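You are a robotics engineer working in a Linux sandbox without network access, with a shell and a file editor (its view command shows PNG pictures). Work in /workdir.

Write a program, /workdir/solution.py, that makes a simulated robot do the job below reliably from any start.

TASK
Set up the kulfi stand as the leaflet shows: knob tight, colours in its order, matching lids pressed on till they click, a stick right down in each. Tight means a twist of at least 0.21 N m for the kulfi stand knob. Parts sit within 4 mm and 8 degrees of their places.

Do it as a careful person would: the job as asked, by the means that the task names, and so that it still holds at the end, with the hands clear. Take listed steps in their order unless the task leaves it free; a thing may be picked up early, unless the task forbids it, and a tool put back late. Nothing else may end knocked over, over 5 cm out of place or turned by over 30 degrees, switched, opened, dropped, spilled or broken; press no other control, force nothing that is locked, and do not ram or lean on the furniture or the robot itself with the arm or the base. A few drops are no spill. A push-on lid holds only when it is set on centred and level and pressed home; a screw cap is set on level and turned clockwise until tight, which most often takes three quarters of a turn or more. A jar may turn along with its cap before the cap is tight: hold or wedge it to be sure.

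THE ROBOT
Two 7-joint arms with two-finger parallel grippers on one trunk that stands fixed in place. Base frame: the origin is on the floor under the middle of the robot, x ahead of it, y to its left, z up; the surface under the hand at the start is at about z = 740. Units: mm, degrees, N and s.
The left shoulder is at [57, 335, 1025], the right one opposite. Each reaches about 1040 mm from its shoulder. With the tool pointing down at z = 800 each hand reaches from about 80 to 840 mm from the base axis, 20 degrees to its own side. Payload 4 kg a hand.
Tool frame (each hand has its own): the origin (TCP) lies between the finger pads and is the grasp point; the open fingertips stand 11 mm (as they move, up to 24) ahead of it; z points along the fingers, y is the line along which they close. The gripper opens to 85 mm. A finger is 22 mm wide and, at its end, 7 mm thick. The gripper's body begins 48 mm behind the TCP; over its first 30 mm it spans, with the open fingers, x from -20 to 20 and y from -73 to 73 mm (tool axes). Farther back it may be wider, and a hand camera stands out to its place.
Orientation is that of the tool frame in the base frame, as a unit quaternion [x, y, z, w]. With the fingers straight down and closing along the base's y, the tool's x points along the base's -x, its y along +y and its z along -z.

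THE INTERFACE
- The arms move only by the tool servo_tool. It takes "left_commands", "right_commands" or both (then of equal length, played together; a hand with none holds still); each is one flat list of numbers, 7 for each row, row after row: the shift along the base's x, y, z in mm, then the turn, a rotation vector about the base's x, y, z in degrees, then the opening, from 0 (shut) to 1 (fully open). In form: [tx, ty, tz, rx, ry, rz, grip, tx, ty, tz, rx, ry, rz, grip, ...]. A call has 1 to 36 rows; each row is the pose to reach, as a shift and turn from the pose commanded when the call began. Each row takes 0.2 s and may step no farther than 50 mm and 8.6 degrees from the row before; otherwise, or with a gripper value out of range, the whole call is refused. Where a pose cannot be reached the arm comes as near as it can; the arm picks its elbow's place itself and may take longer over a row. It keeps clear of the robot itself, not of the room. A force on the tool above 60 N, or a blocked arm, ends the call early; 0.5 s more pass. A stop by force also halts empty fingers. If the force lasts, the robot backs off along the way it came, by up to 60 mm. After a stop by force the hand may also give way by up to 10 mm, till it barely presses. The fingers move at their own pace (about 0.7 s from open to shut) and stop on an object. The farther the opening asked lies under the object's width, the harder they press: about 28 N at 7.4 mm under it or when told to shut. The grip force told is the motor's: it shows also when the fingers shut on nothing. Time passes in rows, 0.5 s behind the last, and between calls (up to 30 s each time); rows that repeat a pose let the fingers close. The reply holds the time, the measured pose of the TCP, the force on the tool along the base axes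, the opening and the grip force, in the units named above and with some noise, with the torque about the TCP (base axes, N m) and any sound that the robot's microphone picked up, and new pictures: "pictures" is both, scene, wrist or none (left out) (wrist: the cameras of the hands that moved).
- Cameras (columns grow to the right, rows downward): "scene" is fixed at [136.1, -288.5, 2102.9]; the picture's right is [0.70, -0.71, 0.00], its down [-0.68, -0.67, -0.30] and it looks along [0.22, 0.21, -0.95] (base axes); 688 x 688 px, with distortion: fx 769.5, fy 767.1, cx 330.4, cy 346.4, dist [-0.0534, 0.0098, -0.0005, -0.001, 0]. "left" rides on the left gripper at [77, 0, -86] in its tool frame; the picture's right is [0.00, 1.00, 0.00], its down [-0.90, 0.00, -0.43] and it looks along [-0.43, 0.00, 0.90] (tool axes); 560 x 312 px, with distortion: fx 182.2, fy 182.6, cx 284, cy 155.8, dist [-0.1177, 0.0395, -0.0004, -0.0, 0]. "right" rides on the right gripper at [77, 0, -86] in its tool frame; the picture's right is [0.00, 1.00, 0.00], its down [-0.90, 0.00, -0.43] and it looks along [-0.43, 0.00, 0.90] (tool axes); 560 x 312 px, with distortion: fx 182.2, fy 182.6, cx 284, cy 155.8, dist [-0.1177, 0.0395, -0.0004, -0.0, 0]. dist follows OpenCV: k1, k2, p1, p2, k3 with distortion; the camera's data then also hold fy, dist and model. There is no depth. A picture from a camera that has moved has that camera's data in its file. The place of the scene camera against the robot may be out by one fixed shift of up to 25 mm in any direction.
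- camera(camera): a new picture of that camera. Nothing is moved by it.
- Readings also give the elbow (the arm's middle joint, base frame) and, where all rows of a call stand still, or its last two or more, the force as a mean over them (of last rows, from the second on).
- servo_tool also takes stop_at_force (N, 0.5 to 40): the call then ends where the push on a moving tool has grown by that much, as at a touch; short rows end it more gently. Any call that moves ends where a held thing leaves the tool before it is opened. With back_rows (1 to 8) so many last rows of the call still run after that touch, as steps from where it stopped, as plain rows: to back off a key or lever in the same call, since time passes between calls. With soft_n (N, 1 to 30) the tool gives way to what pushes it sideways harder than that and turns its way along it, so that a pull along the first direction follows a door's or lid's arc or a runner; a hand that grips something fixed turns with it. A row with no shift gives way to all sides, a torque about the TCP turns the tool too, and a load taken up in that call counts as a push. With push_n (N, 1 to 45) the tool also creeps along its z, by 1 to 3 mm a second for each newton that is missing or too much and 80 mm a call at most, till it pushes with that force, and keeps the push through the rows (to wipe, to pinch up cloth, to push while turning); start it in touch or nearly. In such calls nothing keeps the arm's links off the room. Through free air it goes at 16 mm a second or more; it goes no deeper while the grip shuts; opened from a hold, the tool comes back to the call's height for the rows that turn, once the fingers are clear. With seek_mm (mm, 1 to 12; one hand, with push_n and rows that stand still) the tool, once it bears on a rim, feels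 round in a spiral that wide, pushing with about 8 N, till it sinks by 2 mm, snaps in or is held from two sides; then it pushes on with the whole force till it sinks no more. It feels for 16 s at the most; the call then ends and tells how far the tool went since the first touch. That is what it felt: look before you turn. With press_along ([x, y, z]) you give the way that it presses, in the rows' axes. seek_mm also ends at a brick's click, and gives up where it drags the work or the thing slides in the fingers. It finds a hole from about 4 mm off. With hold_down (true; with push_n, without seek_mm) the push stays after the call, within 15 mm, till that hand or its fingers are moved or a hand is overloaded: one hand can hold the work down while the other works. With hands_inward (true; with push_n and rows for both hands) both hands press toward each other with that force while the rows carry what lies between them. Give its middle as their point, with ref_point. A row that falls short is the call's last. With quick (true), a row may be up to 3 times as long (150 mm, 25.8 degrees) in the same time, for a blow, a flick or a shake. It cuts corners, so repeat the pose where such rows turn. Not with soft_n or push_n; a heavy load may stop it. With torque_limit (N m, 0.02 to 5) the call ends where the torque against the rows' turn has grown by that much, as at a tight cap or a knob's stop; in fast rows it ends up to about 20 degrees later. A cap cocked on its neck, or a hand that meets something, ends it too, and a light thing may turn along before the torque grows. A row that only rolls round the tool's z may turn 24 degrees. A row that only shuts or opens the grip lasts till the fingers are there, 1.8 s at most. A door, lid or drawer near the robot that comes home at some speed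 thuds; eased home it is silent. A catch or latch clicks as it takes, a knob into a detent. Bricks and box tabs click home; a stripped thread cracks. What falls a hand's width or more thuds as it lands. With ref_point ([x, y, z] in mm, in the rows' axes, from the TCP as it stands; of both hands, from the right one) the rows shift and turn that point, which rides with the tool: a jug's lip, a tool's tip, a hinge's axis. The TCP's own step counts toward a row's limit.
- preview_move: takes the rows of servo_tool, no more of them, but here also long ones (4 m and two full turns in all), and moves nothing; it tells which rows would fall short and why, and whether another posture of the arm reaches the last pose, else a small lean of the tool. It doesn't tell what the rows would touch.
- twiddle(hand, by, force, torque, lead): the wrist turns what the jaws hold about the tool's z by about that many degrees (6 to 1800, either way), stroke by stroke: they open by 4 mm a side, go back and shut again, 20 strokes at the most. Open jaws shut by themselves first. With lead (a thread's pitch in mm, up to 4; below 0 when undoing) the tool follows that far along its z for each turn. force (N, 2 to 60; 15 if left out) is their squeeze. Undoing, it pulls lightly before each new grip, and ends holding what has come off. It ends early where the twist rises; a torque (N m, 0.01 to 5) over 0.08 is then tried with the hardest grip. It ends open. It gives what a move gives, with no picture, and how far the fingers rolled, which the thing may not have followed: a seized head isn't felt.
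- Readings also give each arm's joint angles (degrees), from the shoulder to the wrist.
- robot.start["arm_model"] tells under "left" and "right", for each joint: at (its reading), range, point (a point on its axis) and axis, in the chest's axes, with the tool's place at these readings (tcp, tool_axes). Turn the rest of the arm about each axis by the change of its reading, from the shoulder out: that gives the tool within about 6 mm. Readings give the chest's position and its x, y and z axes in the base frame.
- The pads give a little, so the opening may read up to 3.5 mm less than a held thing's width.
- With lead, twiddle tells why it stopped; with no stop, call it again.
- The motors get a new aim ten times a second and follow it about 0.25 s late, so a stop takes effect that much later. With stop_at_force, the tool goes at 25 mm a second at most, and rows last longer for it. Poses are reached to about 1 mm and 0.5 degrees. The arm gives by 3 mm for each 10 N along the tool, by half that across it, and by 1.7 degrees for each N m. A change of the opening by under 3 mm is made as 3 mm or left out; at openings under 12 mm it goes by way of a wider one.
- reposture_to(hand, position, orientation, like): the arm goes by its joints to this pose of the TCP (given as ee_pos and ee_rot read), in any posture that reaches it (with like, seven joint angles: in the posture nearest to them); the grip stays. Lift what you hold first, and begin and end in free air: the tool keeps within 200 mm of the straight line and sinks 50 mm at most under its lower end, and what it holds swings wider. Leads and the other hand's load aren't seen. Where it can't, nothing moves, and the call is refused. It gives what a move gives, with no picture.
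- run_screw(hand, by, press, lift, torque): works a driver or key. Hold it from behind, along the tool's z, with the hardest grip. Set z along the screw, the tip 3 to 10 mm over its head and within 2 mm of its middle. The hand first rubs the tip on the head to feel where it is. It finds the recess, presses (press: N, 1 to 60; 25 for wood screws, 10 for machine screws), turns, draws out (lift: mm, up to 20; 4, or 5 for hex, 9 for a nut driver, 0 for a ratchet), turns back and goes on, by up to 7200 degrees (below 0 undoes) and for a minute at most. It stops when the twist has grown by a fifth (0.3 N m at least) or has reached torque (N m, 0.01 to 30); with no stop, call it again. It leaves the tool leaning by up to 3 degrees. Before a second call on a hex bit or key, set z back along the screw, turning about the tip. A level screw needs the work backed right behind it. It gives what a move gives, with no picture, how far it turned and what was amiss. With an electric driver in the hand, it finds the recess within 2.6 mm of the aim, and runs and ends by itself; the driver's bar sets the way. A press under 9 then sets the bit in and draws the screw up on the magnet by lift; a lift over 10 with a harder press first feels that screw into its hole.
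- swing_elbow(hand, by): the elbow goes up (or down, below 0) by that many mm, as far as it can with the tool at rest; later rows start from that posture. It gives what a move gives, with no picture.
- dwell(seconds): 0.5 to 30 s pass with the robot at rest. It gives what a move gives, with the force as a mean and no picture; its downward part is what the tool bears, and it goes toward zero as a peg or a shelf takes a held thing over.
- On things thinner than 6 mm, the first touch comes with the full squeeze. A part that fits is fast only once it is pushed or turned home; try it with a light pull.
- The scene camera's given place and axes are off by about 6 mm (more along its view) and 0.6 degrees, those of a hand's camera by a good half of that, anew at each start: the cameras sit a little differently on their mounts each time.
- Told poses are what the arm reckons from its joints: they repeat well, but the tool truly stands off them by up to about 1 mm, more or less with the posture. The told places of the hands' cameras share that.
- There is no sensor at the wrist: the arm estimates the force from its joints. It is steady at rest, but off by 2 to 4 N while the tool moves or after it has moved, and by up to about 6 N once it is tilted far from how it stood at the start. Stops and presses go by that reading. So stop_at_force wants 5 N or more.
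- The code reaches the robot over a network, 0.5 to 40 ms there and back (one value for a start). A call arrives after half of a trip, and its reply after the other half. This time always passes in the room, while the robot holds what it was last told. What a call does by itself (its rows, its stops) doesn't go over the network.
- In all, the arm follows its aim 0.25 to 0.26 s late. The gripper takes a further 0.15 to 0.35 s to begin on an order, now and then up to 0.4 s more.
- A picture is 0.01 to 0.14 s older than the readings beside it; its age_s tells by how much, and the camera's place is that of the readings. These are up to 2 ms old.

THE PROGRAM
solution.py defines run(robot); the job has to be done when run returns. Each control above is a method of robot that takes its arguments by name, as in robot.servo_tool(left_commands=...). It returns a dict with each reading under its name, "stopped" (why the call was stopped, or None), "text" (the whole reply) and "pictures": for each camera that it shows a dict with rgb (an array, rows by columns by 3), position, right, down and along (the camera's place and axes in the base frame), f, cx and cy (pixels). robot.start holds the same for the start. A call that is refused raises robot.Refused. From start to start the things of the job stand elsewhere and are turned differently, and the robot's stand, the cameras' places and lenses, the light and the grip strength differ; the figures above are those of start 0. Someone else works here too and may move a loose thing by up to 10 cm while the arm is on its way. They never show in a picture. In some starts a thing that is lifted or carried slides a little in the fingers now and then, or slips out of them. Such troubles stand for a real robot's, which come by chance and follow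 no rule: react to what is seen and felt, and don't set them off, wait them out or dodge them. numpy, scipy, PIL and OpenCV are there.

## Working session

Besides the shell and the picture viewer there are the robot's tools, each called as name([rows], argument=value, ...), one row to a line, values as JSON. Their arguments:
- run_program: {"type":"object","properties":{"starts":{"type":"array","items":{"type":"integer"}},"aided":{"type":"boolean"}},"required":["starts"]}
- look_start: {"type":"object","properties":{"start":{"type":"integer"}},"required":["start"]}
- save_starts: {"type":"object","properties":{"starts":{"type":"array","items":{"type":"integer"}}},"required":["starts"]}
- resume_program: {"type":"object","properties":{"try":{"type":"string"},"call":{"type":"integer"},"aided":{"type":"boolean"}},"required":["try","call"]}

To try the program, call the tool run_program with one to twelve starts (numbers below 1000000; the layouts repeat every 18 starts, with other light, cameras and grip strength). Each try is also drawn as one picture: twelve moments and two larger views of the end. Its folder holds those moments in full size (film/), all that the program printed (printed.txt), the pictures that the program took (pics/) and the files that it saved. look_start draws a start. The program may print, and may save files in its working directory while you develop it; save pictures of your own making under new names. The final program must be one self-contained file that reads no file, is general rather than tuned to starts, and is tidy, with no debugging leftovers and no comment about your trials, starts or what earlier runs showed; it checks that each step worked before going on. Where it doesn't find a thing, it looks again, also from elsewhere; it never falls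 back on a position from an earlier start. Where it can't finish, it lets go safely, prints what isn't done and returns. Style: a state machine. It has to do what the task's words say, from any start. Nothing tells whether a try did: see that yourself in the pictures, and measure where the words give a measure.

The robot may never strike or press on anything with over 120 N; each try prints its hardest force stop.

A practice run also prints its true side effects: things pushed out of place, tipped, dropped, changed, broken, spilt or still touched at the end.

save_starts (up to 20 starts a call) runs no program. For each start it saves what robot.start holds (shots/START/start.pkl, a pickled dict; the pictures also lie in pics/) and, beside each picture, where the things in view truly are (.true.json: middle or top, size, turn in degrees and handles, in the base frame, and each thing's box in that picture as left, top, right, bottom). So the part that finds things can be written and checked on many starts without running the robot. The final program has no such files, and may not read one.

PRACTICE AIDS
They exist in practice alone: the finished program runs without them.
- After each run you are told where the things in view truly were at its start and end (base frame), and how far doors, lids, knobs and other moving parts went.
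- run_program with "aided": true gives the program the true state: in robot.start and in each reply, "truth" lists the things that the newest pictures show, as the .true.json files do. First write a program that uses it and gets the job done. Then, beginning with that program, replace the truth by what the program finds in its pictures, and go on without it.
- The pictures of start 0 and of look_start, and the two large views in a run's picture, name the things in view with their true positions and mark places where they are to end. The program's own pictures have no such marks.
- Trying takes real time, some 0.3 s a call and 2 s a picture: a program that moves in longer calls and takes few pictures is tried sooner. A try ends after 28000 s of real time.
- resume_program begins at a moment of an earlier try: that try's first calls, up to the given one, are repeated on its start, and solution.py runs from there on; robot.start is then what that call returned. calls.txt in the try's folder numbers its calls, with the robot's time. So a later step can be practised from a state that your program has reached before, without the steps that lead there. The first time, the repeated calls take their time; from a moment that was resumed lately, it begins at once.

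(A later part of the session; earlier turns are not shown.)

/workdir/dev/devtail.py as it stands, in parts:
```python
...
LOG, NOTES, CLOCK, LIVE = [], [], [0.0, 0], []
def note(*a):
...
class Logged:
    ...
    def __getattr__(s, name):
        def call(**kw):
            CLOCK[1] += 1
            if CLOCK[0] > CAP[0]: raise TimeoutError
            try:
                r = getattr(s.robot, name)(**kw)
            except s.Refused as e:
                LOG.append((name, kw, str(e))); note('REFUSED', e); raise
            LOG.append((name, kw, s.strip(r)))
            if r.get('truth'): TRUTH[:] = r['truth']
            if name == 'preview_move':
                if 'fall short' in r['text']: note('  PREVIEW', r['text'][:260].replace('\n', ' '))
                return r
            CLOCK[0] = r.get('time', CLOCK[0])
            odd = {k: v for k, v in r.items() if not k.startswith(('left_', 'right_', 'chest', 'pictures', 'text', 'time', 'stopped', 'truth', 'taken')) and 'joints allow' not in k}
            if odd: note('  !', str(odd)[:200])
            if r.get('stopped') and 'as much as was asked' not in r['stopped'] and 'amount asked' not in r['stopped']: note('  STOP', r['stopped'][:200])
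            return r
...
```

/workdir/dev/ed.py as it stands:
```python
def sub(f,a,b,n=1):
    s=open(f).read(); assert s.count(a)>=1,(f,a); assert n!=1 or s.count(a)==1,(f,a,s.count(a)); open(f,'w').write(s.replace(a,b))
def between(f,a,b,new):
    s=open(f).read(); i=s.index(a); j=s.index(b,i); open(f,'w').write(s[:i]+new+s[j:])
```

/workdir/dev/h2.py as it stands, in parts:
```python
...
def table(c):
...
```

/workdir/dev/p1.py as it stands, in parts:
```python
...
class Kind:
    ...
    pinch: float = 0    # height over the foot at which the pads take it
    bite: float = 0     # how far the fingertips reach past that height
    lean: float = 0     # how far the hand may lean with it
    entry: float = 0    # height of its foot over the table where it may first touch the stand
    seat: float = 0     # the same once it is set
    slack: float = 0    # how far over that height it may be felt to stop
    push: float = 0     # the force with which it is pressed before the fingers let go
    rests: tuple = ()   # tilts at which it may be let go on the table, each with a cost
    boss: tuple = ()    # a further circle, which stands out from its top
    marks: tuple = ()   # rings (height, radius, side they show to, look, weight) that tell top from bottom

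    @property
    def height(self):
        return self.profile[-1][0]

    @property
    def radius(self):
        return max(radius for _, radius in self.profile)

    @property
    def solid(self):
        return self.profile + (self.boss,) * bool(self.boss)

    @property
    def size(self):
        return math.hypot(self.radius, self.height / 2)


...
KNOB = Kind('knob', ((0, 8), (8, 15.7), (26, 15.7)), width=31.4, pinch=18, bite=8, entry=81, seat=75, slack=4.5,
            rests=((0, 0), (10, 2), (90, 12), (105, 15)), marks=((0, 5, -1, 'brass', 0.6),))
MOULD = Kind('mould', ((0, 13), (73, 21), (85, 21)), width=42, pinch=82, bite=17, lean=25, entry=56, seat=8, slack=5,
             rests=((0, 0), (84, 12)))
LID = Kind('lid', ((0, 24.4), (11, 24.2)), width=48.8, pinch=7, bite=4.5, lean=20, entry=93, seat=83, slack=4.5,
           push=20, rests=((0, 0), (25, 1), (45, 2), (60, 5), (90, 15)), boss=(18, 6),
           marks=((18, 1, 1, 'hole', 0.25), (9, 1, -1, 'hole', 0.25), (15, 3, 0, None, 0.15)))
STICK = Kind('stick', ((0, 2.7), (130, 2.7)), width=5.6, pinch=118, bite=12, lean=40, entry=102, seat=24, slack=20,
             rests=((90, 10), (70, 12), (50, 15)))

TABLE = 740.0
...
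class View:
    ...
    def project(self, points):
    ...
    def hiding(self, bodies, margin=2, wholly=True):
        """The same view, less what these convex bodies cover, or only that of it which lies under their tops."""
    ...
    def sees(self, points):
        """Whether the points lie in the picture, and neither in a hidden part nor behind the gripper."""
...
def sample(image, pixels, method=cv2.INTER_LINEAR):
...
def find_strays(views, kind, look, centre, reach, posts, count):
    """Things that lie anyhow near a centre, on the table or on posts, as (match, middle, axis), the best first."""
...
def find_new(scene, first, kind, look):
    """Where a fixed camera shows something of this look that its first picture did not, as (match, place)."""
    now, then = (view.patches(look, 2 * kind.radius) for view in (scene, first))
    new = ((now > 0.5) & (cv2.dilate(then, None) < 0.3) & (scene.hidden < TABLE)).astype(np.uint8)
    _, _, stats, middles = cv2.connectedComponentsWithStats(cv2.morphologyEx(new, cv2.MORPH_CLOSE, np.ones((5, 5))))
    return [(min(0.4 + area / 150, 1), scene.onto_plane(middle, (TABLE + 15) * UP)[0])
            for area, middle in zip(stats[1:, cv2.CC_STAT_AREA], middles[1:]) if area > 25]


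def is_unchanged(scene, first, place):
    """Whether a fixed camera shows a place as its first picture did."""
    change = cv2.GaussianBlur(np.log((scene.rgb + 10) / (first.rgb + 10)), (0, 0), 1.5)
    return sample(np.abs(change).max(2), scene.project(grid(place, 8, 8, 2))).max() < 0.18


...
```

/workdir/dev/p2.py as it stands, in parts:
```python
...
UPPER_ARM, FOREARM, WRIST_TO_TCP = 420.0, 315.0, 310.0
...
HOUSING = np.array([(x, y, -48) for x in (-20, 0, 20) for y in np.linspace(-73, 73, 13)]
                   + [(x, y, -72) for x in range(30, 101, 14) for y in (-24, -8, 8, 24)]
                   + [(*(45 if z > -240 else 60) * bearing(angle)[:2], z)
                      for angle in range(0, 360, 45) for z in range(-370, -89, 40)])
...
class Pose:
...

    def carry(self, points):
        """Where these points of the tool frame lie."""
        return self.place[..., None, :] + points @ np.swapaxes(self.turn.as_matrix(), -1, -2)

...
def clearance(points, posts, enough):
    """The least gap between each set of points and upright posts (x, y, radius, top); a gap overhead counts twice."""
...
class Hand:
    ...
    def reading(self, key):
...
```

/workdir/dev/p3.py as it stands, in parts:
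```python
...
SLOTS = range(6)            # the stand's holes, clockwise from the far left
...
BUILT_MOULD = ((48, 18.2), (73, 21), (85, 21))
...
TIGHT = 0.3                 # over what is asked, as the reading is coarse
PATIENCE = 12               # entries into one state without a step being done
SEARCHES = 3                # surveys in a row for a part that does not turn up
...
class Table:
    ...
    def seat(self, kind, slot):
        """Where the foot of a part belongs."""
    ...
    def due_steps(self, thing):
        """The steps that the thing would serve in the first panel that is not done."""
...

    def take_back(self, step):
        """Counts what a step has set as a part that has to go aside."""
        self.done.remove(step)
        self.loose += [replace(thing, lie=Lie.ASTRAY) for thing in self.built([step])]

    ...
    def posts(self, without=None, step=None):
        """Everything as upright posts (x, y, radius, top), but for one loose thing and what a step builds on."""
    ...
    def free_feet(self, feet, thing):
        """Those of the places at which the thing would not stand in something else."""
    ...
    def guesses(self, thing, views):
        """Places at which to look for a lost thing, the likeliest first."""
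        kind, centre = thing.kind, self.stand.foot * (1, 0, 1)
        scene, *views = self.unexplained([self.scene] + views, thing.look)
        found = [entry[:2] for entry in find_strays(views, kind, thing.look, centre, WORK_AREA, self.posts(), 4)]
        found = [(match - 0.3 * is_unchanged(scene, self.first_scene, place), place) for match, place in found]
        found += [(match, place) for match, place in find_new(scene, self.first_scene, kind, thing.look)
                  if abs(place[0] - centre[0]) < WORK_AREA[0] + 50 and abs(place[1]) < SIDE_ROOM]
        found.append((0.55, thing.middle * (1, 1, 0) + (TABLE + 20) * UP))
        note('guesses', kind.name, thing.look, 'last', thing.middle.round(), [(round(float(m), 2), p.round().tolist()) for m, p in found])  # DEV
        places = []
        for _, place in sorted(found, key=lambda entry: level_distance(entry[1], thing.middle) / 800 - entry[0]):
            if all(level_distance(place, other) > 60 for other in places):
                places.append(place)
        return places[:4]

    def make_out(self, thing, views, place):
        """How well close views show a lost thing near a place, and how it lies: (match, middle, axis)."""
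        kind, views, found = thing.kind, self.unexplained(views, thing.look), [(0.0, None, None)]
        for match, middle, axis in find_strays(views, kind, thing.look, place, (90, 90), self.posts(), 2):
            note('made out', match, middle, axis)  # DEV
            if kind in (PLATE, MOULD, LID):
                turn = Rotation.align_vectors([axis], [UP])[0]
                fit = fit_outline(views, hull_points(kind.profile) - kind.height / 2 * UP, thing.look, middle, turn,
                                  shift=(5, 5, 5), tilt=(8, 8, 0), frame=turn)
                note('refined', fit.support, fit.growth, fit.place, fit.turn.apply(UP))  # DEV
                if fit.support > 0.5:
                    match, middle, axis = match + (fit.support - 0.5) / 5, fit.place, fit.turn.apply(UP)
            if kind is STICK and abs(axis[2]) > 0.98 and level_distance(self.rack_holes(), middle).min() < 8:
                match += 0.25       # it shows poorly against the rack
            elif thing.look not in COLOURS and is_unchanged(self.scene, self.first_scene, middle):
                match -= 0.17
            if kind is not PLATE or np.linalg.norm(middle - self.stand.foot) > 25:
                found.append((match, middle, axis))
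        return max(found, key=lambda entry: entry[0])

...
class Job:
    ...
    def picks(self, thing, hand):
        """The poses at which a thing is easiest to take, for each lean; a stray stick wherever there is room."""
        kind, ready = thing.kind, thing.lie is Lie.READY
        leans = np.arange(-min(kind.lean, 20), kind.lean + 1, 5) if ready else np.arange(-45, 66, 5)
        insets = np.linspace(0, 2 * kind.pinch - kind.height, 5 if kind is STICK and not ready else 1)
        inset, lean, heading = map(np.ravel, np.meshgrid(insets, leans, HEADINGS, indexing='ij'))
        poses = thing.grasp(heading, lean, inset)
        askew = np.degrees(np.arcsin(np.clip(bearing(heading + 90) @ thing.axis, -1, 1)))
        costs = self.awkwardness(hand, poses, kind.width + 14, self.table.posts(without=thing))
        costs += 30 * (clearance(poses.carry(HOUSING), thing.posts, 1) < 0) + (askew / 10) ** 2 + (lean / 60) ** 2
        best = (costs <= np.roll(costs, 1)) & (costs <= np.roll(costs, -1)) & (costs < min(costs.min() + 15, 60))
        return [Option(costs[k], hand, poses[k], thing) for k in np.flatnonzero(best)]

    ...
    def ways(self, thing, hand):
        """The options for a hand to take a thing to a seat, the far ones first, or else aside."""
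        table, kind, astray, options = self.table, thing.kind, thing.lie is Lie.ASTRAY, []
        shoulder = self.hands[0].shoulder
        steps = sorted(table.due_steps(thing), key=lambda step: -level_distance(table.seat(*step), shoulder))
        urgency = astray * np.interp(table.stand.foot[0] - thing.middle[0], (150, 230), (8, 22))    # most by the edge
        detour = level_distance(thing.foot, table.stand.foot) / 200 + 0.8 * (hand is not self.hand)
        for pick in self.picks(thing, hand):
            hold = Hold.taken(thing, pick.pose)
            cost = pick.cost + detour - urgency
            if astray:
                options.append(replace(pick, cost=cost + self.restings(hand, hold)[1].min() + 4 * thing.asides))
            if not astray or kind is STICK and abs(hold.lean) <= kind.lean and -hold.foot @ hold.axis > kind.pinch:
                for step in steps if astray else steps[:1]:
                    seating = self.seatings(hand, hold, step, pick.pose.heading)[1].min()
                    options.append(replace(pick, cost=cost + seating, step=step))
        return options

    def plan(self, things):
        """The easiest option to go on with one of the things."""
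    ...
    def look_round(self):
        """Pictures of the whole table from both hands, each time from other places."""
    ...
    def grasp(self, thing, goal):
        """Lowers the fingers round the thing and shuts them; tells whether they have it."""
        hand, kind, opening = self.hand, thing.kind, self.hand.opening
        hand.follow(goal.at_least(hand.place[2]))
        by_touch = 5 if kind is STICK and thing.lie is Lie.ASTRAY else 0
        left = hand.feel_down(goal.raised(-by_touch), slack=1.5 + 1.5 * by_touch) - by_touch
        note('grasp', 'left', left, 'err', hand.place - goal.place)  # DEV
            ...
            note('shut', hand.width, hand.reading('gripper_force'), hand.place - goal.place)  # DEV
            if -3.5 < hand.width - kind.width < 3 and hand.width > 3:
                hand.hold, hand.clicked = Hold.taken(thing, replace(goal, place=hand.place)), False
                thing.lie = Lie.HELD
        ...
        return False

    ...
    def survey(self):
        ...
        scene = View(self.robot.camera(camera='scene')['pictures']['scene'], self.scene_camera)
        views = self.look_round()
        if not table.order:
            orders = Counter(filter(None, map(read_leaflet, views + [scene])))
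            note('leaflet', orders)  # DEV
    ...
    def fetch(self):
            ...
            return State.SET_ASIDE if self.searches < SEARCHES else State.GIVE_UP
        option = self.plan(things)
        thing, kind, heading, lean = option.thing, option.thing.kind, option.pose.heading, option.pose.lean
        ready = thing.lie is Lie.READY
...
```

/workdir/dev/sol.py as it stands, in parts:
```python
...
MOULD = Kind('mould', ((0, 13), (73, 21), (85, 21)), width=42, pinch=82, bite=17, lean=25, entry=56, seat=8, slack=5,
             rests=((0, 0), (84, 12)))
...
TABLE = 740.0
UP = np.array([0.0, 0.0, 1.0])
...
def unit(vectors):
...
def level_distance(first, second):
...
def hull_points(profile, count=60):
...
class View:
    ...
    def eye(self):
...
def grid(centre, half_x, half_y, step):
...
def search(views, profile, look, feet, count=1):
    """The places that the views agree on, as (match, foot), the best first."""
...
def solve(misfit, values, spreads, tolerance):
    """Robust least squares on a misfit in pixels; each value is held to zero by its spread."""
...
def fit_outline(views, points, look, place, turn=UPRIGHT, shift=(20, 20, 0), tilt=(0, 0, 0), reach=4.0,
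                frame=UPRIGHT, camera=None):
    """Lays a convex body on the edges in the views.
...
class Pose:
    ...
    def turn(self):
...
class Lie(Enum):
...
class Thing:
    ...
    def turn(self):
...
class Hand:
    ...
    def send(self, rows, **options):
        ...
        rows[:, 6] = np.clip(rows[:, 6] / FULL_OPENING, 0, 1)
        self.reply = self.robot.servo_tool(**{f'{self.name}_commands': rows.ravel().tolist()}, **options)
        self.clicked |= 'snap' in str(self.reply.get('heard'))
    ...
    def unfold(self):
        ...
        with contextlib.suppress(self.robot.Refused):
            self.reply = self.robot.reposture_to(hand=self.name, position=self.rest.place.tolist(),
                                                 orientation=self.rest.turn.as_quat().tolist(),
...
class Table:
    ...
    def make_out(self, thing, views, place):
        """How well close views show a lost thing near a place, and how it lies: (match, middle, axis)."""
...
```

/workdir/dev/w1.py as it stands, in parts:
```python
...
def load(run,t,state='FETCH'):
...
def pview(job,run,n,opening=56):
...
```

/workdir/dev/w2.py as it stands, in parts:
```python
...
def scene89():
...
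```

View /tmp/a.png

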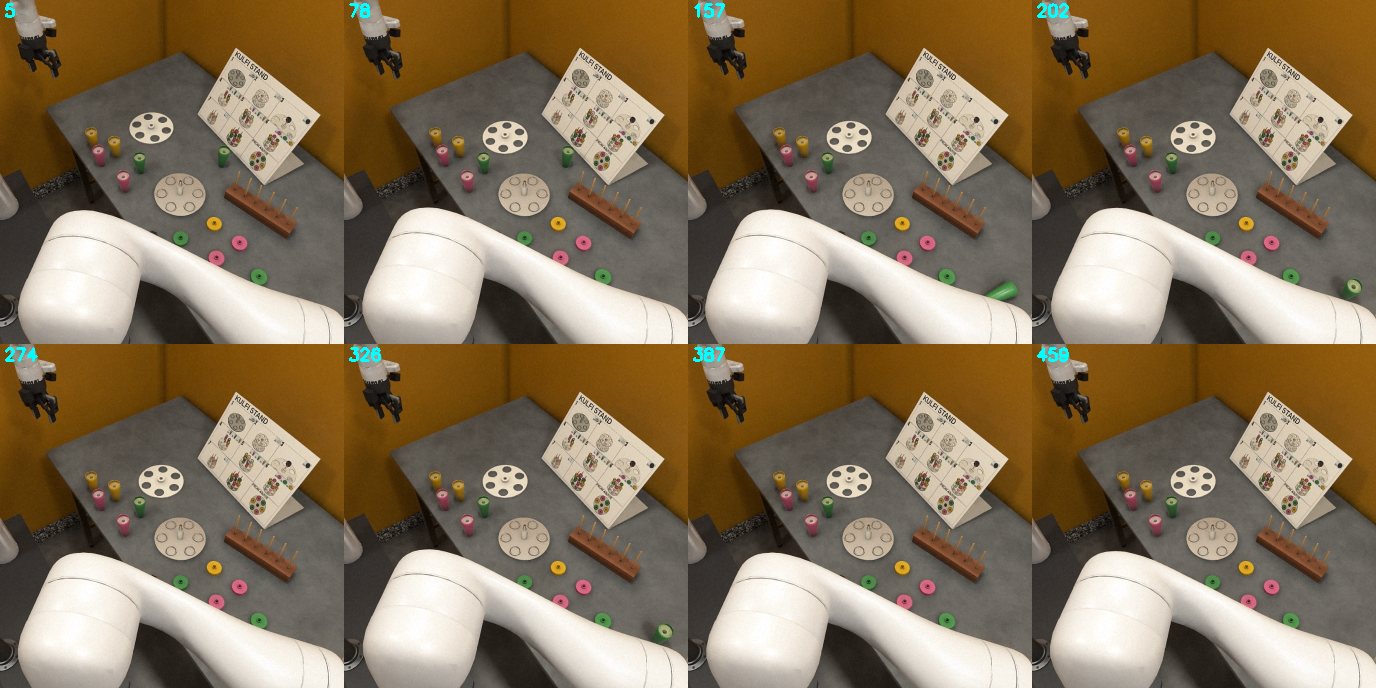

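```bash
cd /workdir/dev; ls ../runs/032_start91/pics/*.png | xargs -n1 basename | sort -n | sed 's/.png//; s/_left/L/; s/_right/R/; s/_scene/S/' | awk '$1+0<242' | tr '\n' ' '; cat > w3.py <<'E'
from w1 import *
R='032_start91'
rob,job=load('033_start91',80); T=job.table; T.first_scene=T.scene=pview(job,R,5)
T.leaflet=T.leaflet
g=min((x for x in T.loose if x.kind is MOULD),key=lambda x:level_distance(x.foot,np.array([779,57,0]))); g.lie=Lie.LOST
def eye_aim(vs):
    A=0;b=0
    for v in vs:
        d=v.turn@np.array([-0.07,0,1]); d=unit(d); P=np.eye(3)-np.outer(d,d); A=A+P; b=b+P@v.eye
    return np.linalg.solve(A,b)
for ns in eval(sys.argv[1]):
    vs=[pview(job,R,n) for n in ns]; p=eye_aim(vs); NOTES.clear()
    f=T.make_out(g,vs,p); print(ns,'aim',p.round()); print('\n'.join('    '+n[10:] for n in NOTES))
    m,foot=(search(vs,MOULD.profile,'green',grid(p*(1,1,0)+TABLE*UP,60,60,4)) or [(0,p)])[0]; fit=fit_outline(vs,hull_points(MOULD.profile),'green',foot); print('    upright',round(m,2),foot,fit.support,fit.growth,fit.place)
E
python w3.py "[(290,294,297),(302,305,308),(341,345,348),(352,355,358),(361,366,369),(402,406,410),(413,417,420)]"
```

```text
000L 000R 000S 005S 007R 009R 013R 015R 018R 023L 025L 029L 031L 034L 038L 040L 049L 053L 059L 078S 082R 085R 090L 092L 096L 099L 104L 108L 111L 114L 120R 123R 127R 130R 134R 138R 157S 159R 161R 165L 168L 173R 177R 181R 202S 204R 206R 210L 212L 218R 221R 224R 228R 232R 235R 238R (290, 294, 297) aim [ 477. -462.  765.]
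    made out 0.91 [ 467.99 -456.49  758.05] [ 0.93 -0.35  0.09]
    refined 0.98 -0.31 [ 468.19 -456.59  757.84] [ 0.93 -0.35  0.09]
    made out 0.84 [ 467.76 -456.39  760.6 ] [ 0.93 -0.35  0.11]
    refined 0.98 -0.32 [ 468.2  -456.59  757.89] [ 0.93 -0.35  0.09]
    upright 0.22 [ 465.02 -471.24  740.  ] 0.10033444816053512 -0.13498272540565795 [ 463.76 -471.32  740.  ]
(302, 305, 308) aim [421.  -3. 758.]

    upright 0.08 [464.56 -51.71 740.  ] 0.05625 -0.09036538496296145 [464.91 -52.29 740.  ]
(341, 345, 348) aim [ 702. -460.  762.]
    made out 0.58 [ 679.76 -478.98  783.46] [-0.09  0.48  0.87]
    refined 0.53 -0.23 [ 679.21 -479.21  787.11] [-0.08  0.48  0.87]
    made out 0.56 [ 682.26 -478.87  783.54] [-0.16  0.47  0.87]
    refined 0.54 -0.25 [ 679.73 -479.44  787.36] [-0.09  0.49  0.87]
    upright 0.78 [ 676.39 -460.65  740.  ] 0.7516129032258064 -0.01947976174805091 [ 676.22 -461.02  740.  ]
(352, 355, 358) aim [461. -37. 754.]

    upright 0.17 [469.45 -92.72 740.  ] 0.08823529411764706 0.2134205239577704 [472.26 -94.71 740.  ]
(361, 366, 369) aim [409. -46. 760.]
    made out 0.07 [ 473.94 -108.02  784.47] [-0.04  0.1  -0.99]
    refined 0.00 0.00 [ 473.94 -108.02  784.47] [-0.04  0.1  -0.99]
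    upright 0.12 [423.82 -86.45 740.  ] 0.05825242718446602 -0.07230554171421248 [424.12 -87.26 740.  ]
(402, 406, 410) aim [ 557. -463.  765.]
    made out 0.91 [ 543.39 -456.06  758.41] [ 0.92 -0.37  0.11]
    refined 0.99 -0.31 [ 543.67 -456.13  757.8 ] [ 0.92 -0.37  0.09]
    made out 0.85 [ 543.27 -455.98  760.57] [ 0.92 -0.37  0.11]
    refined 0.99 -0.31 [ 543.68 -456.14  757.81] [ 0.92 -0.37  0.09]
    upright 0.21 [ 541.09 -470.93  740.  ] 0.11073825503355705 -0.09287432728410241 [ 540.41 -471.31  740.  ]
(413, 417, 420) aim [ 448. -268.  765.]

    upright 0.03 [ 511.14 -295.39  740.  ] 0.03806228373702422 0.005366435463574033 [ 511.73 -297.51  740.  ]
```

```bash
cd /workdir/dev; L(){ ls ../runs/$1/pics/*.png | xargs -n1 basename | sort -n | sed 's/.png//; s/_left/L/; s/_right/R/; s/_scene/S/' | awk -v a=$2 -v b=$3 '$1+0>a && $1+0<b' | tr '\n' ' '; echo; }; L 032_start90 55 400; L 032_start83 55 175;  L 032_start88 55 175; python - <<'E'
import cv2,numpy as np
ims=[]
for r,n in [(90,74),(90,154),(90,236),(90,308)]:
    im=cv2.imread('/workdir/runs/032_start%d/pics/%03d_scene.png'%(r,n)); im=cv2.resize(im,(344,344),interpolation=cv2.INTER_AREA); cv2.putText(im,str(n),(4,16),0,0.55,(255,255,0),2); ims.append(im)
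cv2.imwrite('/tmp/a.png',np.hstack(ims))
E
```

```text
059L 062L 064L 074S 078R 081R 086L 088L 094R 098R 101R 105R 108R 113R 116R 121R 126R 130R 134R 138R 142R 145R 148R 154S 156R 158R 163L 165L 171R 174R 177R 181R 185R 190R 194R 198R 202R 209L 213L 216L 236S 240R 242R 246L 248L 252L 255L 259L 263L 266L 270L 277R 281R 285R 308S 312R 314R 318L 320L 323L 328L 332L 350S 354R 356R 360L 362L 365L 369L 374L 379L 381L 388L 391L 397L 
059L 062L 065L 073L 076L 086L 089L 099L 102L 120S 124R 126R 131L 133L 137L 140L 144L 150L 152L 160L 163L 
059L 062L 064L 073L 076L 086L 089L 099L 102L 120S 124R 126R 131L 133L 137L 141L 144L 150L 152L 160L 163L 
```

View /tmp/a.png

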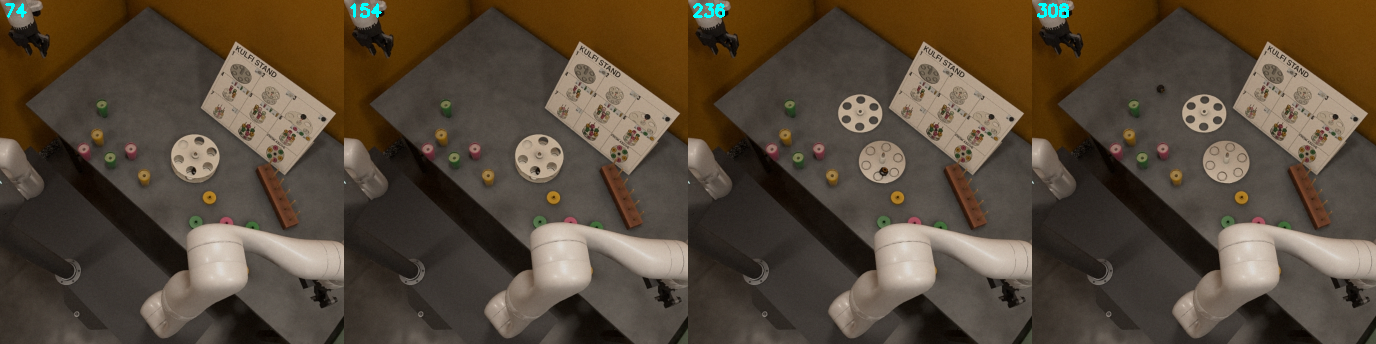

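```bash
cd /workdir/dev; python - <<'E'
import cv2,numpy as np,glob,json
rows=[]
for r,ns in [(83,[65,73,76,89,160,163]),(88,[64,73,76,89,160,163])]:
    ims=[]
    for n in ns:
        f=glob.glob('/workdir/runs/032_start%d/pics/%03d_*.png'%(r,n))[0]; im=cv2.imread(f)[100:220,224:344]; im=np.clip(255*(im/255.)**0.6,0,255).astype(np.uint8)
        im=cv2.resize(im,(228,228),interpolation=cv2.INTER_CUBIC); cv2.putText(im,'%d/%d'%(r,n),(4,16),0,0.55,(255,255,0),2); ims.append(im)
        print(r,n,json.load(open(f[:-4]+'.json'))['position'],end='; ')
    rows.append(np.hstack(ims))
cv2.imwrite('/tmp/a.png',np.vstack(rows))
E
echo; sed -n 58,82p ../runs/032_start83/calls.txt | sed 's/ s / /; s/servo_tool/sv/; s/preview_move/pv/; s/camera/cam/; s/reposture_to/rp/' | tr '\n' ';'
```

```text
83 65 [472.1, -13.3, 889.0]; 83 73 [580.2, 69.7, 1021.4]; 83 76 [629.2, 28.3, 955.4]; 83 89 [629.8, 26.7, 955.7]; 83 160 [581.6, 74.8, 1021.3]; 83 163 [642.4, 74.4, 955.7]; 88 64 [369.5, 36.6, 890.3]; 88 73 [552.4, -8.5, 1020.1]; 88 76 [613.2, 1.3, 954.9]; 88 89 [612.7, 3.2, 955.0]; 88 160 [546.1, -6.0, 1021.0]; 88 163 [608.7, -5.6, 955.4]; 
58 97.7 sv;59 97.7 cam;60 99.3 sv;61 100.2 sv;62 100.3 cam;63 101.2 sv;64 103.0 sv;65 104.2 sv;66 121.4 sv;67 122.5 sv;68 122.6 pv;69 125.0 sv;70 125.0 cam;71 126.6 sv;72 127.5 sv;73 127.6 cam;74 128.5 sv;75 130.3 sv;76 131.6 sv;77 148.8 sv;78 150.0 sv;79 150.1 pv;80 152.5 sv;81 152.5 cam;82 154.1 sv;
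```

View /tmp/a.png

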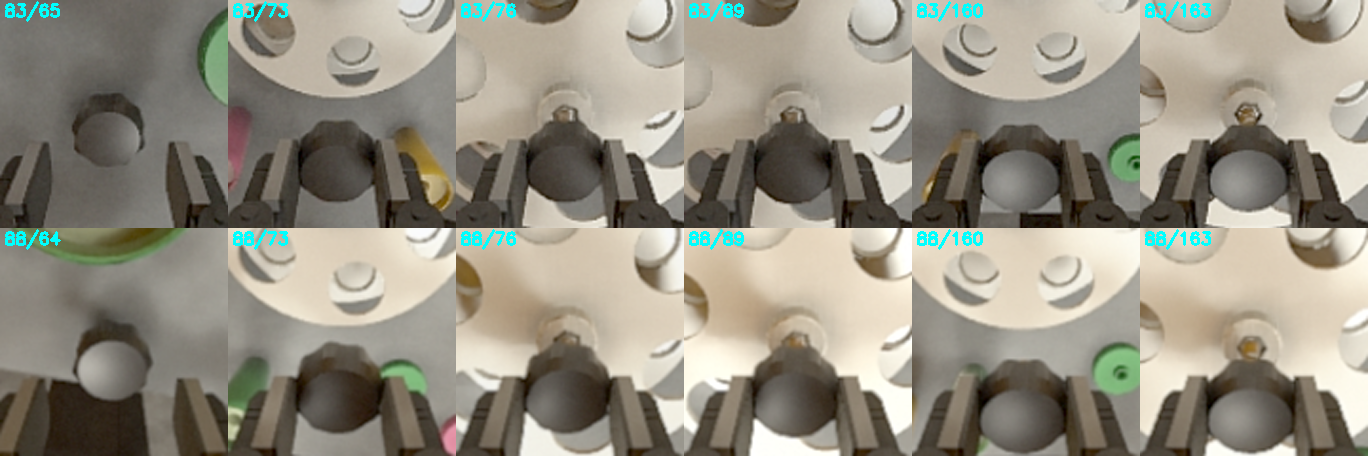

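```bash
cd /workdir/dev; mkdir -p old/v27; cp p1.py p2.py p3.py old/v27/; cat > fix1.py <<'E'
from ed import *
# insets
sub('p1.py','''    boss: tuple = ()    #''','''    insets: tuple = ()  # how much nearer to its foot it may be taken when it lies astray, each with a cost
    boss: tuple = ()    #''')
sub('p1.py','''             rests=((0, 0), (84, 12)))
''','''             rests=((0, 0), (84, 12)), insets=((32, 5),))
''')
sub('p1.py','''             rests=((90, 10), (70, 12), (50, 15)))
''','''             rests=((90, 10), (70, 12), (50, 15)), insets=((26.5, 0), (53, 0), (79.5, 0), (106, 0)))
''')
sub('p3.py','''        insets = np.linspace(0, 2 * kind.pinch - kind.height, 5 if kind is STICK and not ready else 1)
''','''        insets, surcharges = np.array(((0, 0),) + kind.insets * (not ready), float).T
''')
sub('p3.py','''        costs += 30 * (clearance(poses.carry(HOUSING), thing.posts, 1) < 0) + (askew / 10) ** 2 + (lean / 60) ** 2
''','''        costs += 30 * (clearance(poses.carry(HOUSING), thing.posts, 1) < 0) + (askew / 10) ** 2 + (lean / 60) ** 2
        costs += np.interp(inset, insets, surcharges)
''')
sub('p3.py','''for each lean; a stray stick wherever there is room."""''','''for each lean and inset."""''')
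sub('p3.py','''            if -3.5 < hand.width - kind.width < 3 and hand.width > 3:
''','''            girth = 2 * np.interp((goal.place - thing.foot) @ thing.axis, *zip(*kind.profile))
            if max(min(girth, kind.width) - 3.5, 3) < hand.width < kind.width + 3:
''')
# neighbours
sub('p3.py','''    def take_back(self, step):
''','''    def crowding(self, things):
        """The other small parts that stand so close to a stray among these that they may be in the fingers' way."""
        strays = [thing.points for thing in things if thing.lie is Lie.ASTRAY]
        return [other for other in self.loose if other.lie is Lie.READY and other.kind in (KNOB, MOULD, LID)
                and other not in things and any(level_distance(points, other.foot).min() < 55 for points in strays)]

    def take_back(self, step):
''')
sub('p3.py','''        option = self.plan(things)
''','''        option = self.plan(things + table.crowding(things))
''')
sub('p3.py','''        urgency = astray * np.interp(table.stand.foot[0] - thing.middle[0], (150, 230), (8, 22))    # most by the edge
''','''        by_edge = np.interp(table.stand.foot[0] - thing.middle[0], (150, 230), (0, 14))
        urgency = 8 + by_edge if astray else 0 if steps else -10
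''')
sub('p3.py','''            if astray:
                options.append(''','''            if astray or not steps:
                options.append(''')
# standing moulds
sub('p3.py','''    def make_out(self, thing, views, place):
''','''    def find_standing(self, mould, views, place):
        """Where a mould stands upright near a place, on the table or in the stand, as (match, middle, axis)."""
        on_table = self.free_feet(grid(place * (1, 1, 0) + TABLE * UP, 88, 88, 4), mould)
        in_stand = np.array([self.seat(MOULD, slot) for slot in SLOTS])
        for profile, feet in ((MOULD.profile, on_table), (BUILT_MOULD, in_stand)):
            for match, foot in search(views, profile, mould.look, feet):
                fit = fit_outline(views, hull_points(profile), mould.look, foot)
                note('standing', match, fit.support, fit.growth, fit.place)  # DEV
                if min(match, fit.support) > 0.55 and abs(fit.growth) < 1.2:
                    yield (match + fit.support) / 2, fit.place + MOULD.height / 2 * UP, UP

    def make_out(self, thing, views, place):
''')
sub('p3.py','''        for match, middle, axis in find_strays(views, kind, thing.look, place, (90, 90), self.posts(), 2):
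''','''        if kind is MOULD:       # its pale filling makes it seem to lean when it stands
            found += self.find_standing(thing, views, place)
        for match, middle, axis in find_strays(views, kind, thing.look, place, (90, 90), self.posts(), 2):
''')
# arms in the scene picture
sub('p2.py','''    def carry(self, points):
        """Where these points of the tool frame lie now."""
''','''    @property
    def limbs(self):
        """Convex bodies that enclose the upper arm, the forearm and the hand."""
        joints = [self.shoulder, self.reading('elbow'), self.carry(-WRIST_TO_TCP * UP), self.carry(-50 * UP)]
        ball = hull_points(((-70, 45), (0, 80), (70, 45)), 12)
        return [np.vstack([first + ball, second + ball]) for first, second in zip(joints, joints[1:])]

    def carry(self, points):
        """Where these points of the tool frame lie now."""
''')
sub('p3.py','''        views = self.look_round()
        if not table.order:
''','''        scene = scene.hiding([limb for hand in self.hands for limb in hand.limbs])
        views = self.look_round()
        if not table.order:
''')
sub('p1.py','''    new = ((now > 0.5) & (cv2.dilate(then, None) < 0.3) & (scene.hidden < TABLE)).astype(np.uint8)
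''','''    in_view = np.maximum(scene.hidden, first.hidden) < TABLE
    new = ((now > 0.5) & (cv2.dilate(then, None) < 0.3) & in_view).astype(np.uint8)
''')
sub('p1.py','''    return sample(np.abs(change).max(2), scene.project(grid(place, 8, 8, 2))).max() < 0.18
''','''    points = grid(place, 8, 8, 2)
    return scene.sees(points).all() and sample(np.abs(change).max(2), scene.project(points)).max() < 0.18
''')
sub('p3.py','''0.3 * is_unchanged(scene, self.first_scene, place)''','''0.3 * is_unchanged(self.scene, self.first_scene, place)''')
sub('p3.py','''PATIENCE = 12 ''','''PATIENCE = 16 ''')
E
python fix1.py; python build.py; awk 'length>120 && !/# DEV$/ {print FILENAME":"FNR": "length}' p1.py p2.py p3.py; python w3.py "[(290,294,297),(341,345,348),(173,177,181),(218,221,224),(96,99,104),(108,111,114)]" | cut -c1-110; python w2.py | cut -c1-110 | grep left; cat > w4.py <<'E'
from w2 import *
rob,job,lost=scene89(); T=job.table; NOTES.clear()
due=[x for x in T.loose if x.known and T.due_steps(x)]
things=[x for x in lost if x not in due] or due
print([(x.look,x.lie.name) for x in things],[(x.look,x.lie.name) for x in T.crowding(things)])
for th in (things,[lost[0]]):
    job.plan(th+T.crowding(th)); print(NOTES[-1])
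ims=[]
for r in ('033_start91','033_start90','033_start89','033_start88'):
    rob,job=load(r,0,'HUNT'); LOG,_=pickle.load(open('/workdir/runs/%s/log.pkl'%r,'rb'))
    for h in job.hands: h.reply=[x for x in LOG if x[0]=='reposture_to' and x[1]['hand']==h.name][0][2]
    v=pview(job,r,5).hiding([l for h in job.hands for l in h.limbs]); im=np.clip(v.rgb[...,::-1],0,255).astype(np.uint8).copy()
    cv2.drawContours(im,cv2.findContours((v.hidden>0).astype(np.uint8),cv2.RETR_LIST,cv2.CHAIN_APPROX_NONE)[0],-1,(255,255,0),2); ims.append(cv2.resize(im,(344,344),interpolation=cv2.INTER_AREA))
cv2.imwrite('/tmp/a.png',np.hstack(ims))
E
python w4.py
```

```text
2140 lines
(290, 294, 297) aim [ 477. -462.  765.]
    standing 0.22 0.10 -0.13 [ 463.76 -471.32  740.  ]
    standing 0.09 0.00 0.00 [524.    77.14 748.  ]
    made out 0.91 [ 467.99 -456.49  758.05] [ 0.93 -0.35  0.09]
    refined 0.98 -0.31 [ 468.19 -456.59  757.84] [ 0.93 -0.35  0.09]
    made out 0.84 [ 467.76 -456.39  760.6 ] [ 0.93 -0.35  0.11]
    refined 0.98 -0.32 [ 468.2  -456.59  757.89] [ 0.93 -0.35  0.09]
    upright 0.22 [ 465.02 -471.24  740.  ] 0.10033444816053512 -0.13498272540565795 [ 463.76 -471.32  740.  ]
(341, 345, 348) aim [ 702. -460.  762.]
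    standing 0.78 0.75 -0.02 [ 676.22 -461.02  740.  ]
    made out 0.58 [ 679.76 -478.98  783.46] [-0.09  0.48  0.87]
    refined 0.53 -0.23 [ 679.21 -479.21  787.11] [-0.08  0.48  0.87]
    made out 0.56 [ 682.26 -478.87  783.54] [-0.16  0.47  0.87]
    refined 0.54 -0.25 [ 679.73 -479.44  787.36] [-0.09  0.49  0.87]
    upright 0.78 [ 676.39 -460.65  740.  ] 0.7516129032258064 -0.01947976174805091 [ 676.22 -461.02  740.  ]
(173, 177, 181) aim [ 690. -459.  760.]
    standing 0.23 0.13 -0.18 [ 647.53 -449.8   740.  ]
    standing 0.00 0.00 0.00 [628.07  61.81 748.  ]
    made out 0.88 [ 674.61 -457.21  758.  ] [ 0.96 -0.24  0.1 ]
    refined 0.98 -0.37 [ 674.07 -457.21  758.58] [ 0.97 -0.24  0.08]
    made out 0.76 [ 673.97 -457.11  760.56] [ 0.96 -0.24  0.11]
    refined 0.98 -0.38 [ 674.07 -457.22  758.62] [ 0.97 -0.24  0.08]
    upright 0.23 [ 646.65 -449.87  740.  ] 0.13355048859934854 -0.1781971672260037 [ 647.53 -449.8   740.  ]
(218, 221, 224) aim [ 706. -459.  761.]
    standing 0.77 0.74 0.05 [ 679.96 -461.17  740.  ]
    made out 0.57 [ 683.8  -479.99  783.31] [-0.09  0.49  0.87]
    refined 0.53 -0.22 [ 683.2  -479.74  787.56] [-0.09  0.49  0.86]
    made out 0.56 [ 685.18 -480.7   784.33] [-0.13  0.51  0.85]
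    refined 0.52 -0.20 [ 683.43 -479.71  787.88] [-0.1   0.5   0.86]
    upright 0.77 [ 679.72 -461.31  740.  ] 0.7427652733118971 0.045719466051263445 [ 679.96 -461.17  740.  ]
(96, 99, 104) aim [644. 294. 755.]
    standing 0.02 0.00 0.00 [553.17 207.45 740.  ]
    standing 0.00 0.00 0.00 [623.26  -0.01 748.  ]
    upright 0 [644.17 294.45 755.  ] 0.0 0.0 [644.17 294.45 755.  ]
(108, 111, 114) aim [778.  54. 758.]
    standing 0.67 0.84 0.13 [776.56  56.25 740.  ]
    standing 0.21 0.08 -0.05 [568.66 -22.15 748.  ]
    made out 0.58 [788.95  41.16 783.86] [-0.31  0.4   0.86]
    refined 0.69 -0.11 [790.52  42.26 787.79] [-0.38  0.38  0.85]
    made out 0.25 [804.65  45.51 778.39] [-0.72  0.3   0.63]
    refined 0.57 -0.28 [797.59  49.24 790.81] [-0.58  0.2   0.79]
    upright 0.67 [775.91  57.13 740.  ] 0.8364197530864198 0.12686557681310218 [776.56  56.25 740.  ]
green left 1.8 [438. 294. 765.] 100.0 0 fing gap 7.7 hous 7.2 strain 1.5
green left 4.4 [438. 295. 766.] 110.0 -5 fing gap 8.3 hous 7.1 strain 2.8
green left 8.7 [437. 295. 767.] 110.0 -10 fing gap 8.4 hous 2.7 strain 3.4
green left 9.9 [438. 293. 767.] 90.0 10 fing gap 8.3 hous 11.3 strain 0.6
yellow left 14.2 [516. 368. 765.] 90.0 0 fing gap 11.8 hous 3.1 strain 0.4
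yellow left 19.1 [516. 367. 767.] 80.0 10 fing gap 3.9 hous 6.9 strain 0.3
yellow left 19.7 [516. 367. 767.] -90.0 -10 fing gap 9.4 hous 12.6 strain 0.5
yellow left 19.8 [516. 367. 767.] 90.0 15 fing gap 8.4 hous 14.0 strain 0.4
green 0.9289774039636725 [438.46 286.96 758.6 ] 95.02077225614714 85.60061083841532
yellow 0.9126926884129742 [512.66 361.5  758.46] 64.12165072985341 85.34638497188557
[('yellow', 'ASTRAY')] [('green', 'READY')]
   0.0 #0 plan mould green READY to 1 cost 5.12 left lean 10 heading -30.00 from [487.66 412.   740.  ] holdlean 10.00
   0.0 #0 plan mould green ASTRAY to ASIDE cost 1.82 left lean 0 heading 100.00 from [442.17 244.75 755.34] holdlean 85.58
```

View /tmp/a.png

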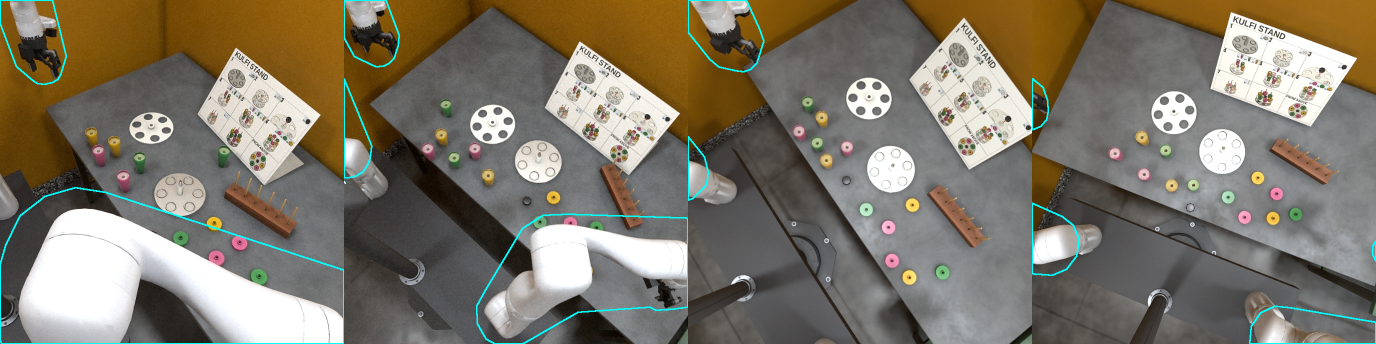

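```bash
cd /workdir/dev; ls; wc -l p1.py p2.py p3.py devtail.py; grep -n "limbs" p?.py
```

```text
base.py
build.py
c1.py
c2.py
c3.py
c4.py
c5.py
c6.py
cal1.py
cases.pkl
chk.py
data.py
devtail.py
e1.py
e10.py
e11.py
e12.py
e13.py
e2.py
e3.py
e4.py
e5.py
e6.py
e7.py
e8.py
e9.py
ed.py
ev.py
ev2.py
ev3.py
fix1.py
fixL6.npy
fixR6.npy
h1.py
h2.py
h3.py
held.py
hunts.pkl
k1.py
lg.py
m1.py
m2.py
mont.py
nt.sh
old
p1.py
p2.py
p3.py
q1.py
rp.py
sol.py
t1.py
t19.py
t2.py
t20.py
t21.py
t22.py
t23.py
t24.py
t25.py
t30.py
tidy1.py
tidy2.py
tidy3.py
tidy4.py
tv.py
u1.py
u2.py
u3.py
v19.py
vis0.py
w1.py
w2.py
w3.py
w4.py
x1.py
x2.py
x3.py
x4.py
x5.py
x6.py
x7.py
   652 p1.py
   399 p2.py
   991 p3.py
    98 devtail.py
  2140 total
p2.py:264:    def limbs(self):
p3.py:808:        scene = scene.hiding([limb for hand in self.hands for limb in hand.limbs])
```

```bash
cd /workdir/dev; cat fix1.py
```

```text
from ed import *
# insets
sub('p1.py','''    boss: tuple = ()    #''','''    insets: tuple = ()  # how much nearer to its foot it may be taken when it lies astray, each with a cost
    boss: tuple = ()    #''')
sub('p1.py','''             rests=((0, 0), (84, 12)))
''','''             rests=((0, 0), (84, 12)), insets=((32, 5),))
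''')
sub('p1.py','''             rests=((90, 10), (70, 12), (50, 15)))
''','''             rests=((90, 10), (70, 12), (50, 15)), insets=((26.5, 0), (53, 0), (79.5, 0), (106, 0)))
''')
sub('p3.py','''        insets = np.linspace(0, 2 * kind.pinch - kind.height, 5 if kind is STICK and not ready else 1)
''','''        insets, surcharges = np.array(((0, 0),) + kind.insets * (not ready), float).T
''')
sub('p3.py','''        costs += 30 * (clearance(poses.carry(HOUSING), thing.posts, 1) < 0) + (askew / 10) ** 2 + (lean / 60) ** 2
''','''        costs += 30 * (clearance(poses.carry(HOUSING), thing.posts, 1) < 0) + (askew / 10) ** 2 + (lean / 60) ** 2
        costs += np.interp(inset, insets, surcharges)
''')
sub('p3.py','''for each lean; a stray stick wherever there is room."""''','''for each lean and inset."""''')
sub('p3.py','''            if -3.5 < hand.width - kind.width < 3 and hand.width > 3:
''','''            girth = 2 * np.interp((goal.place - thing.foot) @ thing.axis, *zip(*kind.profile))
            if max(min(girth, kind.width) - 3.5, 3) < hand.width < kind.width + 3:
''')
# neighbours
sub('p3.py','''    def take_back(self, step):
''','''    def crowding(self, things):
        """The other small parts that stand so close to a stray among these that they may be in the fingers' way."""
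        strays = [thing.points for thing in things if thing.lie is Lie.ASTRAY]
        return [other for other in self.loose if other.lie is Lie.READY and other.kind in (KNOB, MOULD, LID)
                and other not in things and any(level_distance(points, other.foot).min() < 55 for points in strays)]

    def take_back(self, step):
''')
sub('p3.py','''        option = self.plan(things)
''','''        option = self.plan(things + table.crowding(things))
''')
sub('p3.py','''        urgency = astray * np.interp(table.stand.foot[0] - thing.middle[0], (150, 230), (8, 22))    # most by the edge
''','''        by_edge = np.interp(table.stand.foot[0] - thing.middle[0], (150, 230), (0, 14))
        urgency = 8 + by_edge if astray else 0 if steps else -10
''')
sub('p3.py','''            if astray:
                options.append(''','''            if astray or not steps:
                options.append(''')
# standing moulds
sub('p3.py','''    def make_out(self, thing, views, place):
''','''    def find_standing(self, mould, views, place):
        """Where a mould stands upright near a place, on the table or in the stand, as (match, middle, axis)."""
        on_table = self.free_feet(grid(place * (1, 1, 0) + TABLE * UP, 88, 88, 4), mould)
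        in_stand = np.array([self.seat(MOULD, slot) for slot in SLOTS])
        for profile, feet in ((MOULD.profile, on_table), (BUILT_MOULD, in_stand)):
            for match, foot in search(views, profile, mould.look, feet):
                fit = fit_outline(views, hull_points(profile), mould.look, foot)
                note('standing', match, fit.support, fit.growth, fit.place)  # DEV
                if min(match, fit.support) > 0.55 and abs(fit.growth) < 1.2:
                    yield (match + fit.support) / 2, fit.place + MOULD.height / 2 * UP, UP

    def make_out(self, thing, views, place):
''')
sub('p3.py','''        for match, middle, axis in find_strays(views, kind, thing.look, place, (90, 90), self.posts(), 2):
''','''        if kind is MOULD:       # its pale filling makes it seem to lean when it stands
            found += self.find_standing(thing, views, place)
        for match, middle, axis in find_strays(views, kind, thing.look, place, (90, 90), self.posts(), 2):
''')
# arms in the scene picture
sub('p2.py','''    def carry(self, points):
        """Where these points of the tool frame lie now."""
''','''    @property
    def limbs(self):
        """Convex bodies that enclose the upper arm, the forearm and the hand."""
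        joints = [self.shoulder, self.reading('elbow'), self.carry(-WRIST_TO_TCP * UP), self.carry(-50 * UP)]
        ball = hull_points(((-70, 45), (0, 80), (70, 45)), 12)
        return [np.vstack([first + ball, second + ball]) for first, second in zip(joints, joints[1:])]

    def carry(self, points):
        """Where these points of the tool frame lie now."""
''')
sub('p3.py','''        views = self.look_round()
        if not table.order:
''','''        scene = scene.hiding([limb for hand in self.hands for limb in hand.limbs])
        views = self.look_round()
        if not table.order:
''')
sub('p1.py','''    new = ((now > 0.5) & (cv2.dilate(then, None) < 0.3) & (scene.hidden < TABLE)).astype(np.uint8)
''','''    in_view = np.maximum(scene.hidden, first.hidden) < TABLE
    new = ((now > 0.5) & (cv2.dilate(then, None) < 0.3) & in_view).astype(np.uint8)
''')
sub('p1.py','''    return sample(np.abs(change).max(2), scene.project(grid(place, 8, 8, 2))).max() < 0.18
''','''    points = grid(place, 8, 8, 2)
    return scene.sees(points).all() and sample(np.abs(change).max(2), scene.project(points)).max() < 0.18
''')
sub('p3.py','''0.3 * is_unchanged(scene, self.first_scene, place)''','''0.3 * is_unchanged(self.scene, self.first_scene, place)''')
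sub('p3.py','''PATIENCE = 12 ''','''PATIENCE = 16 ''')
```

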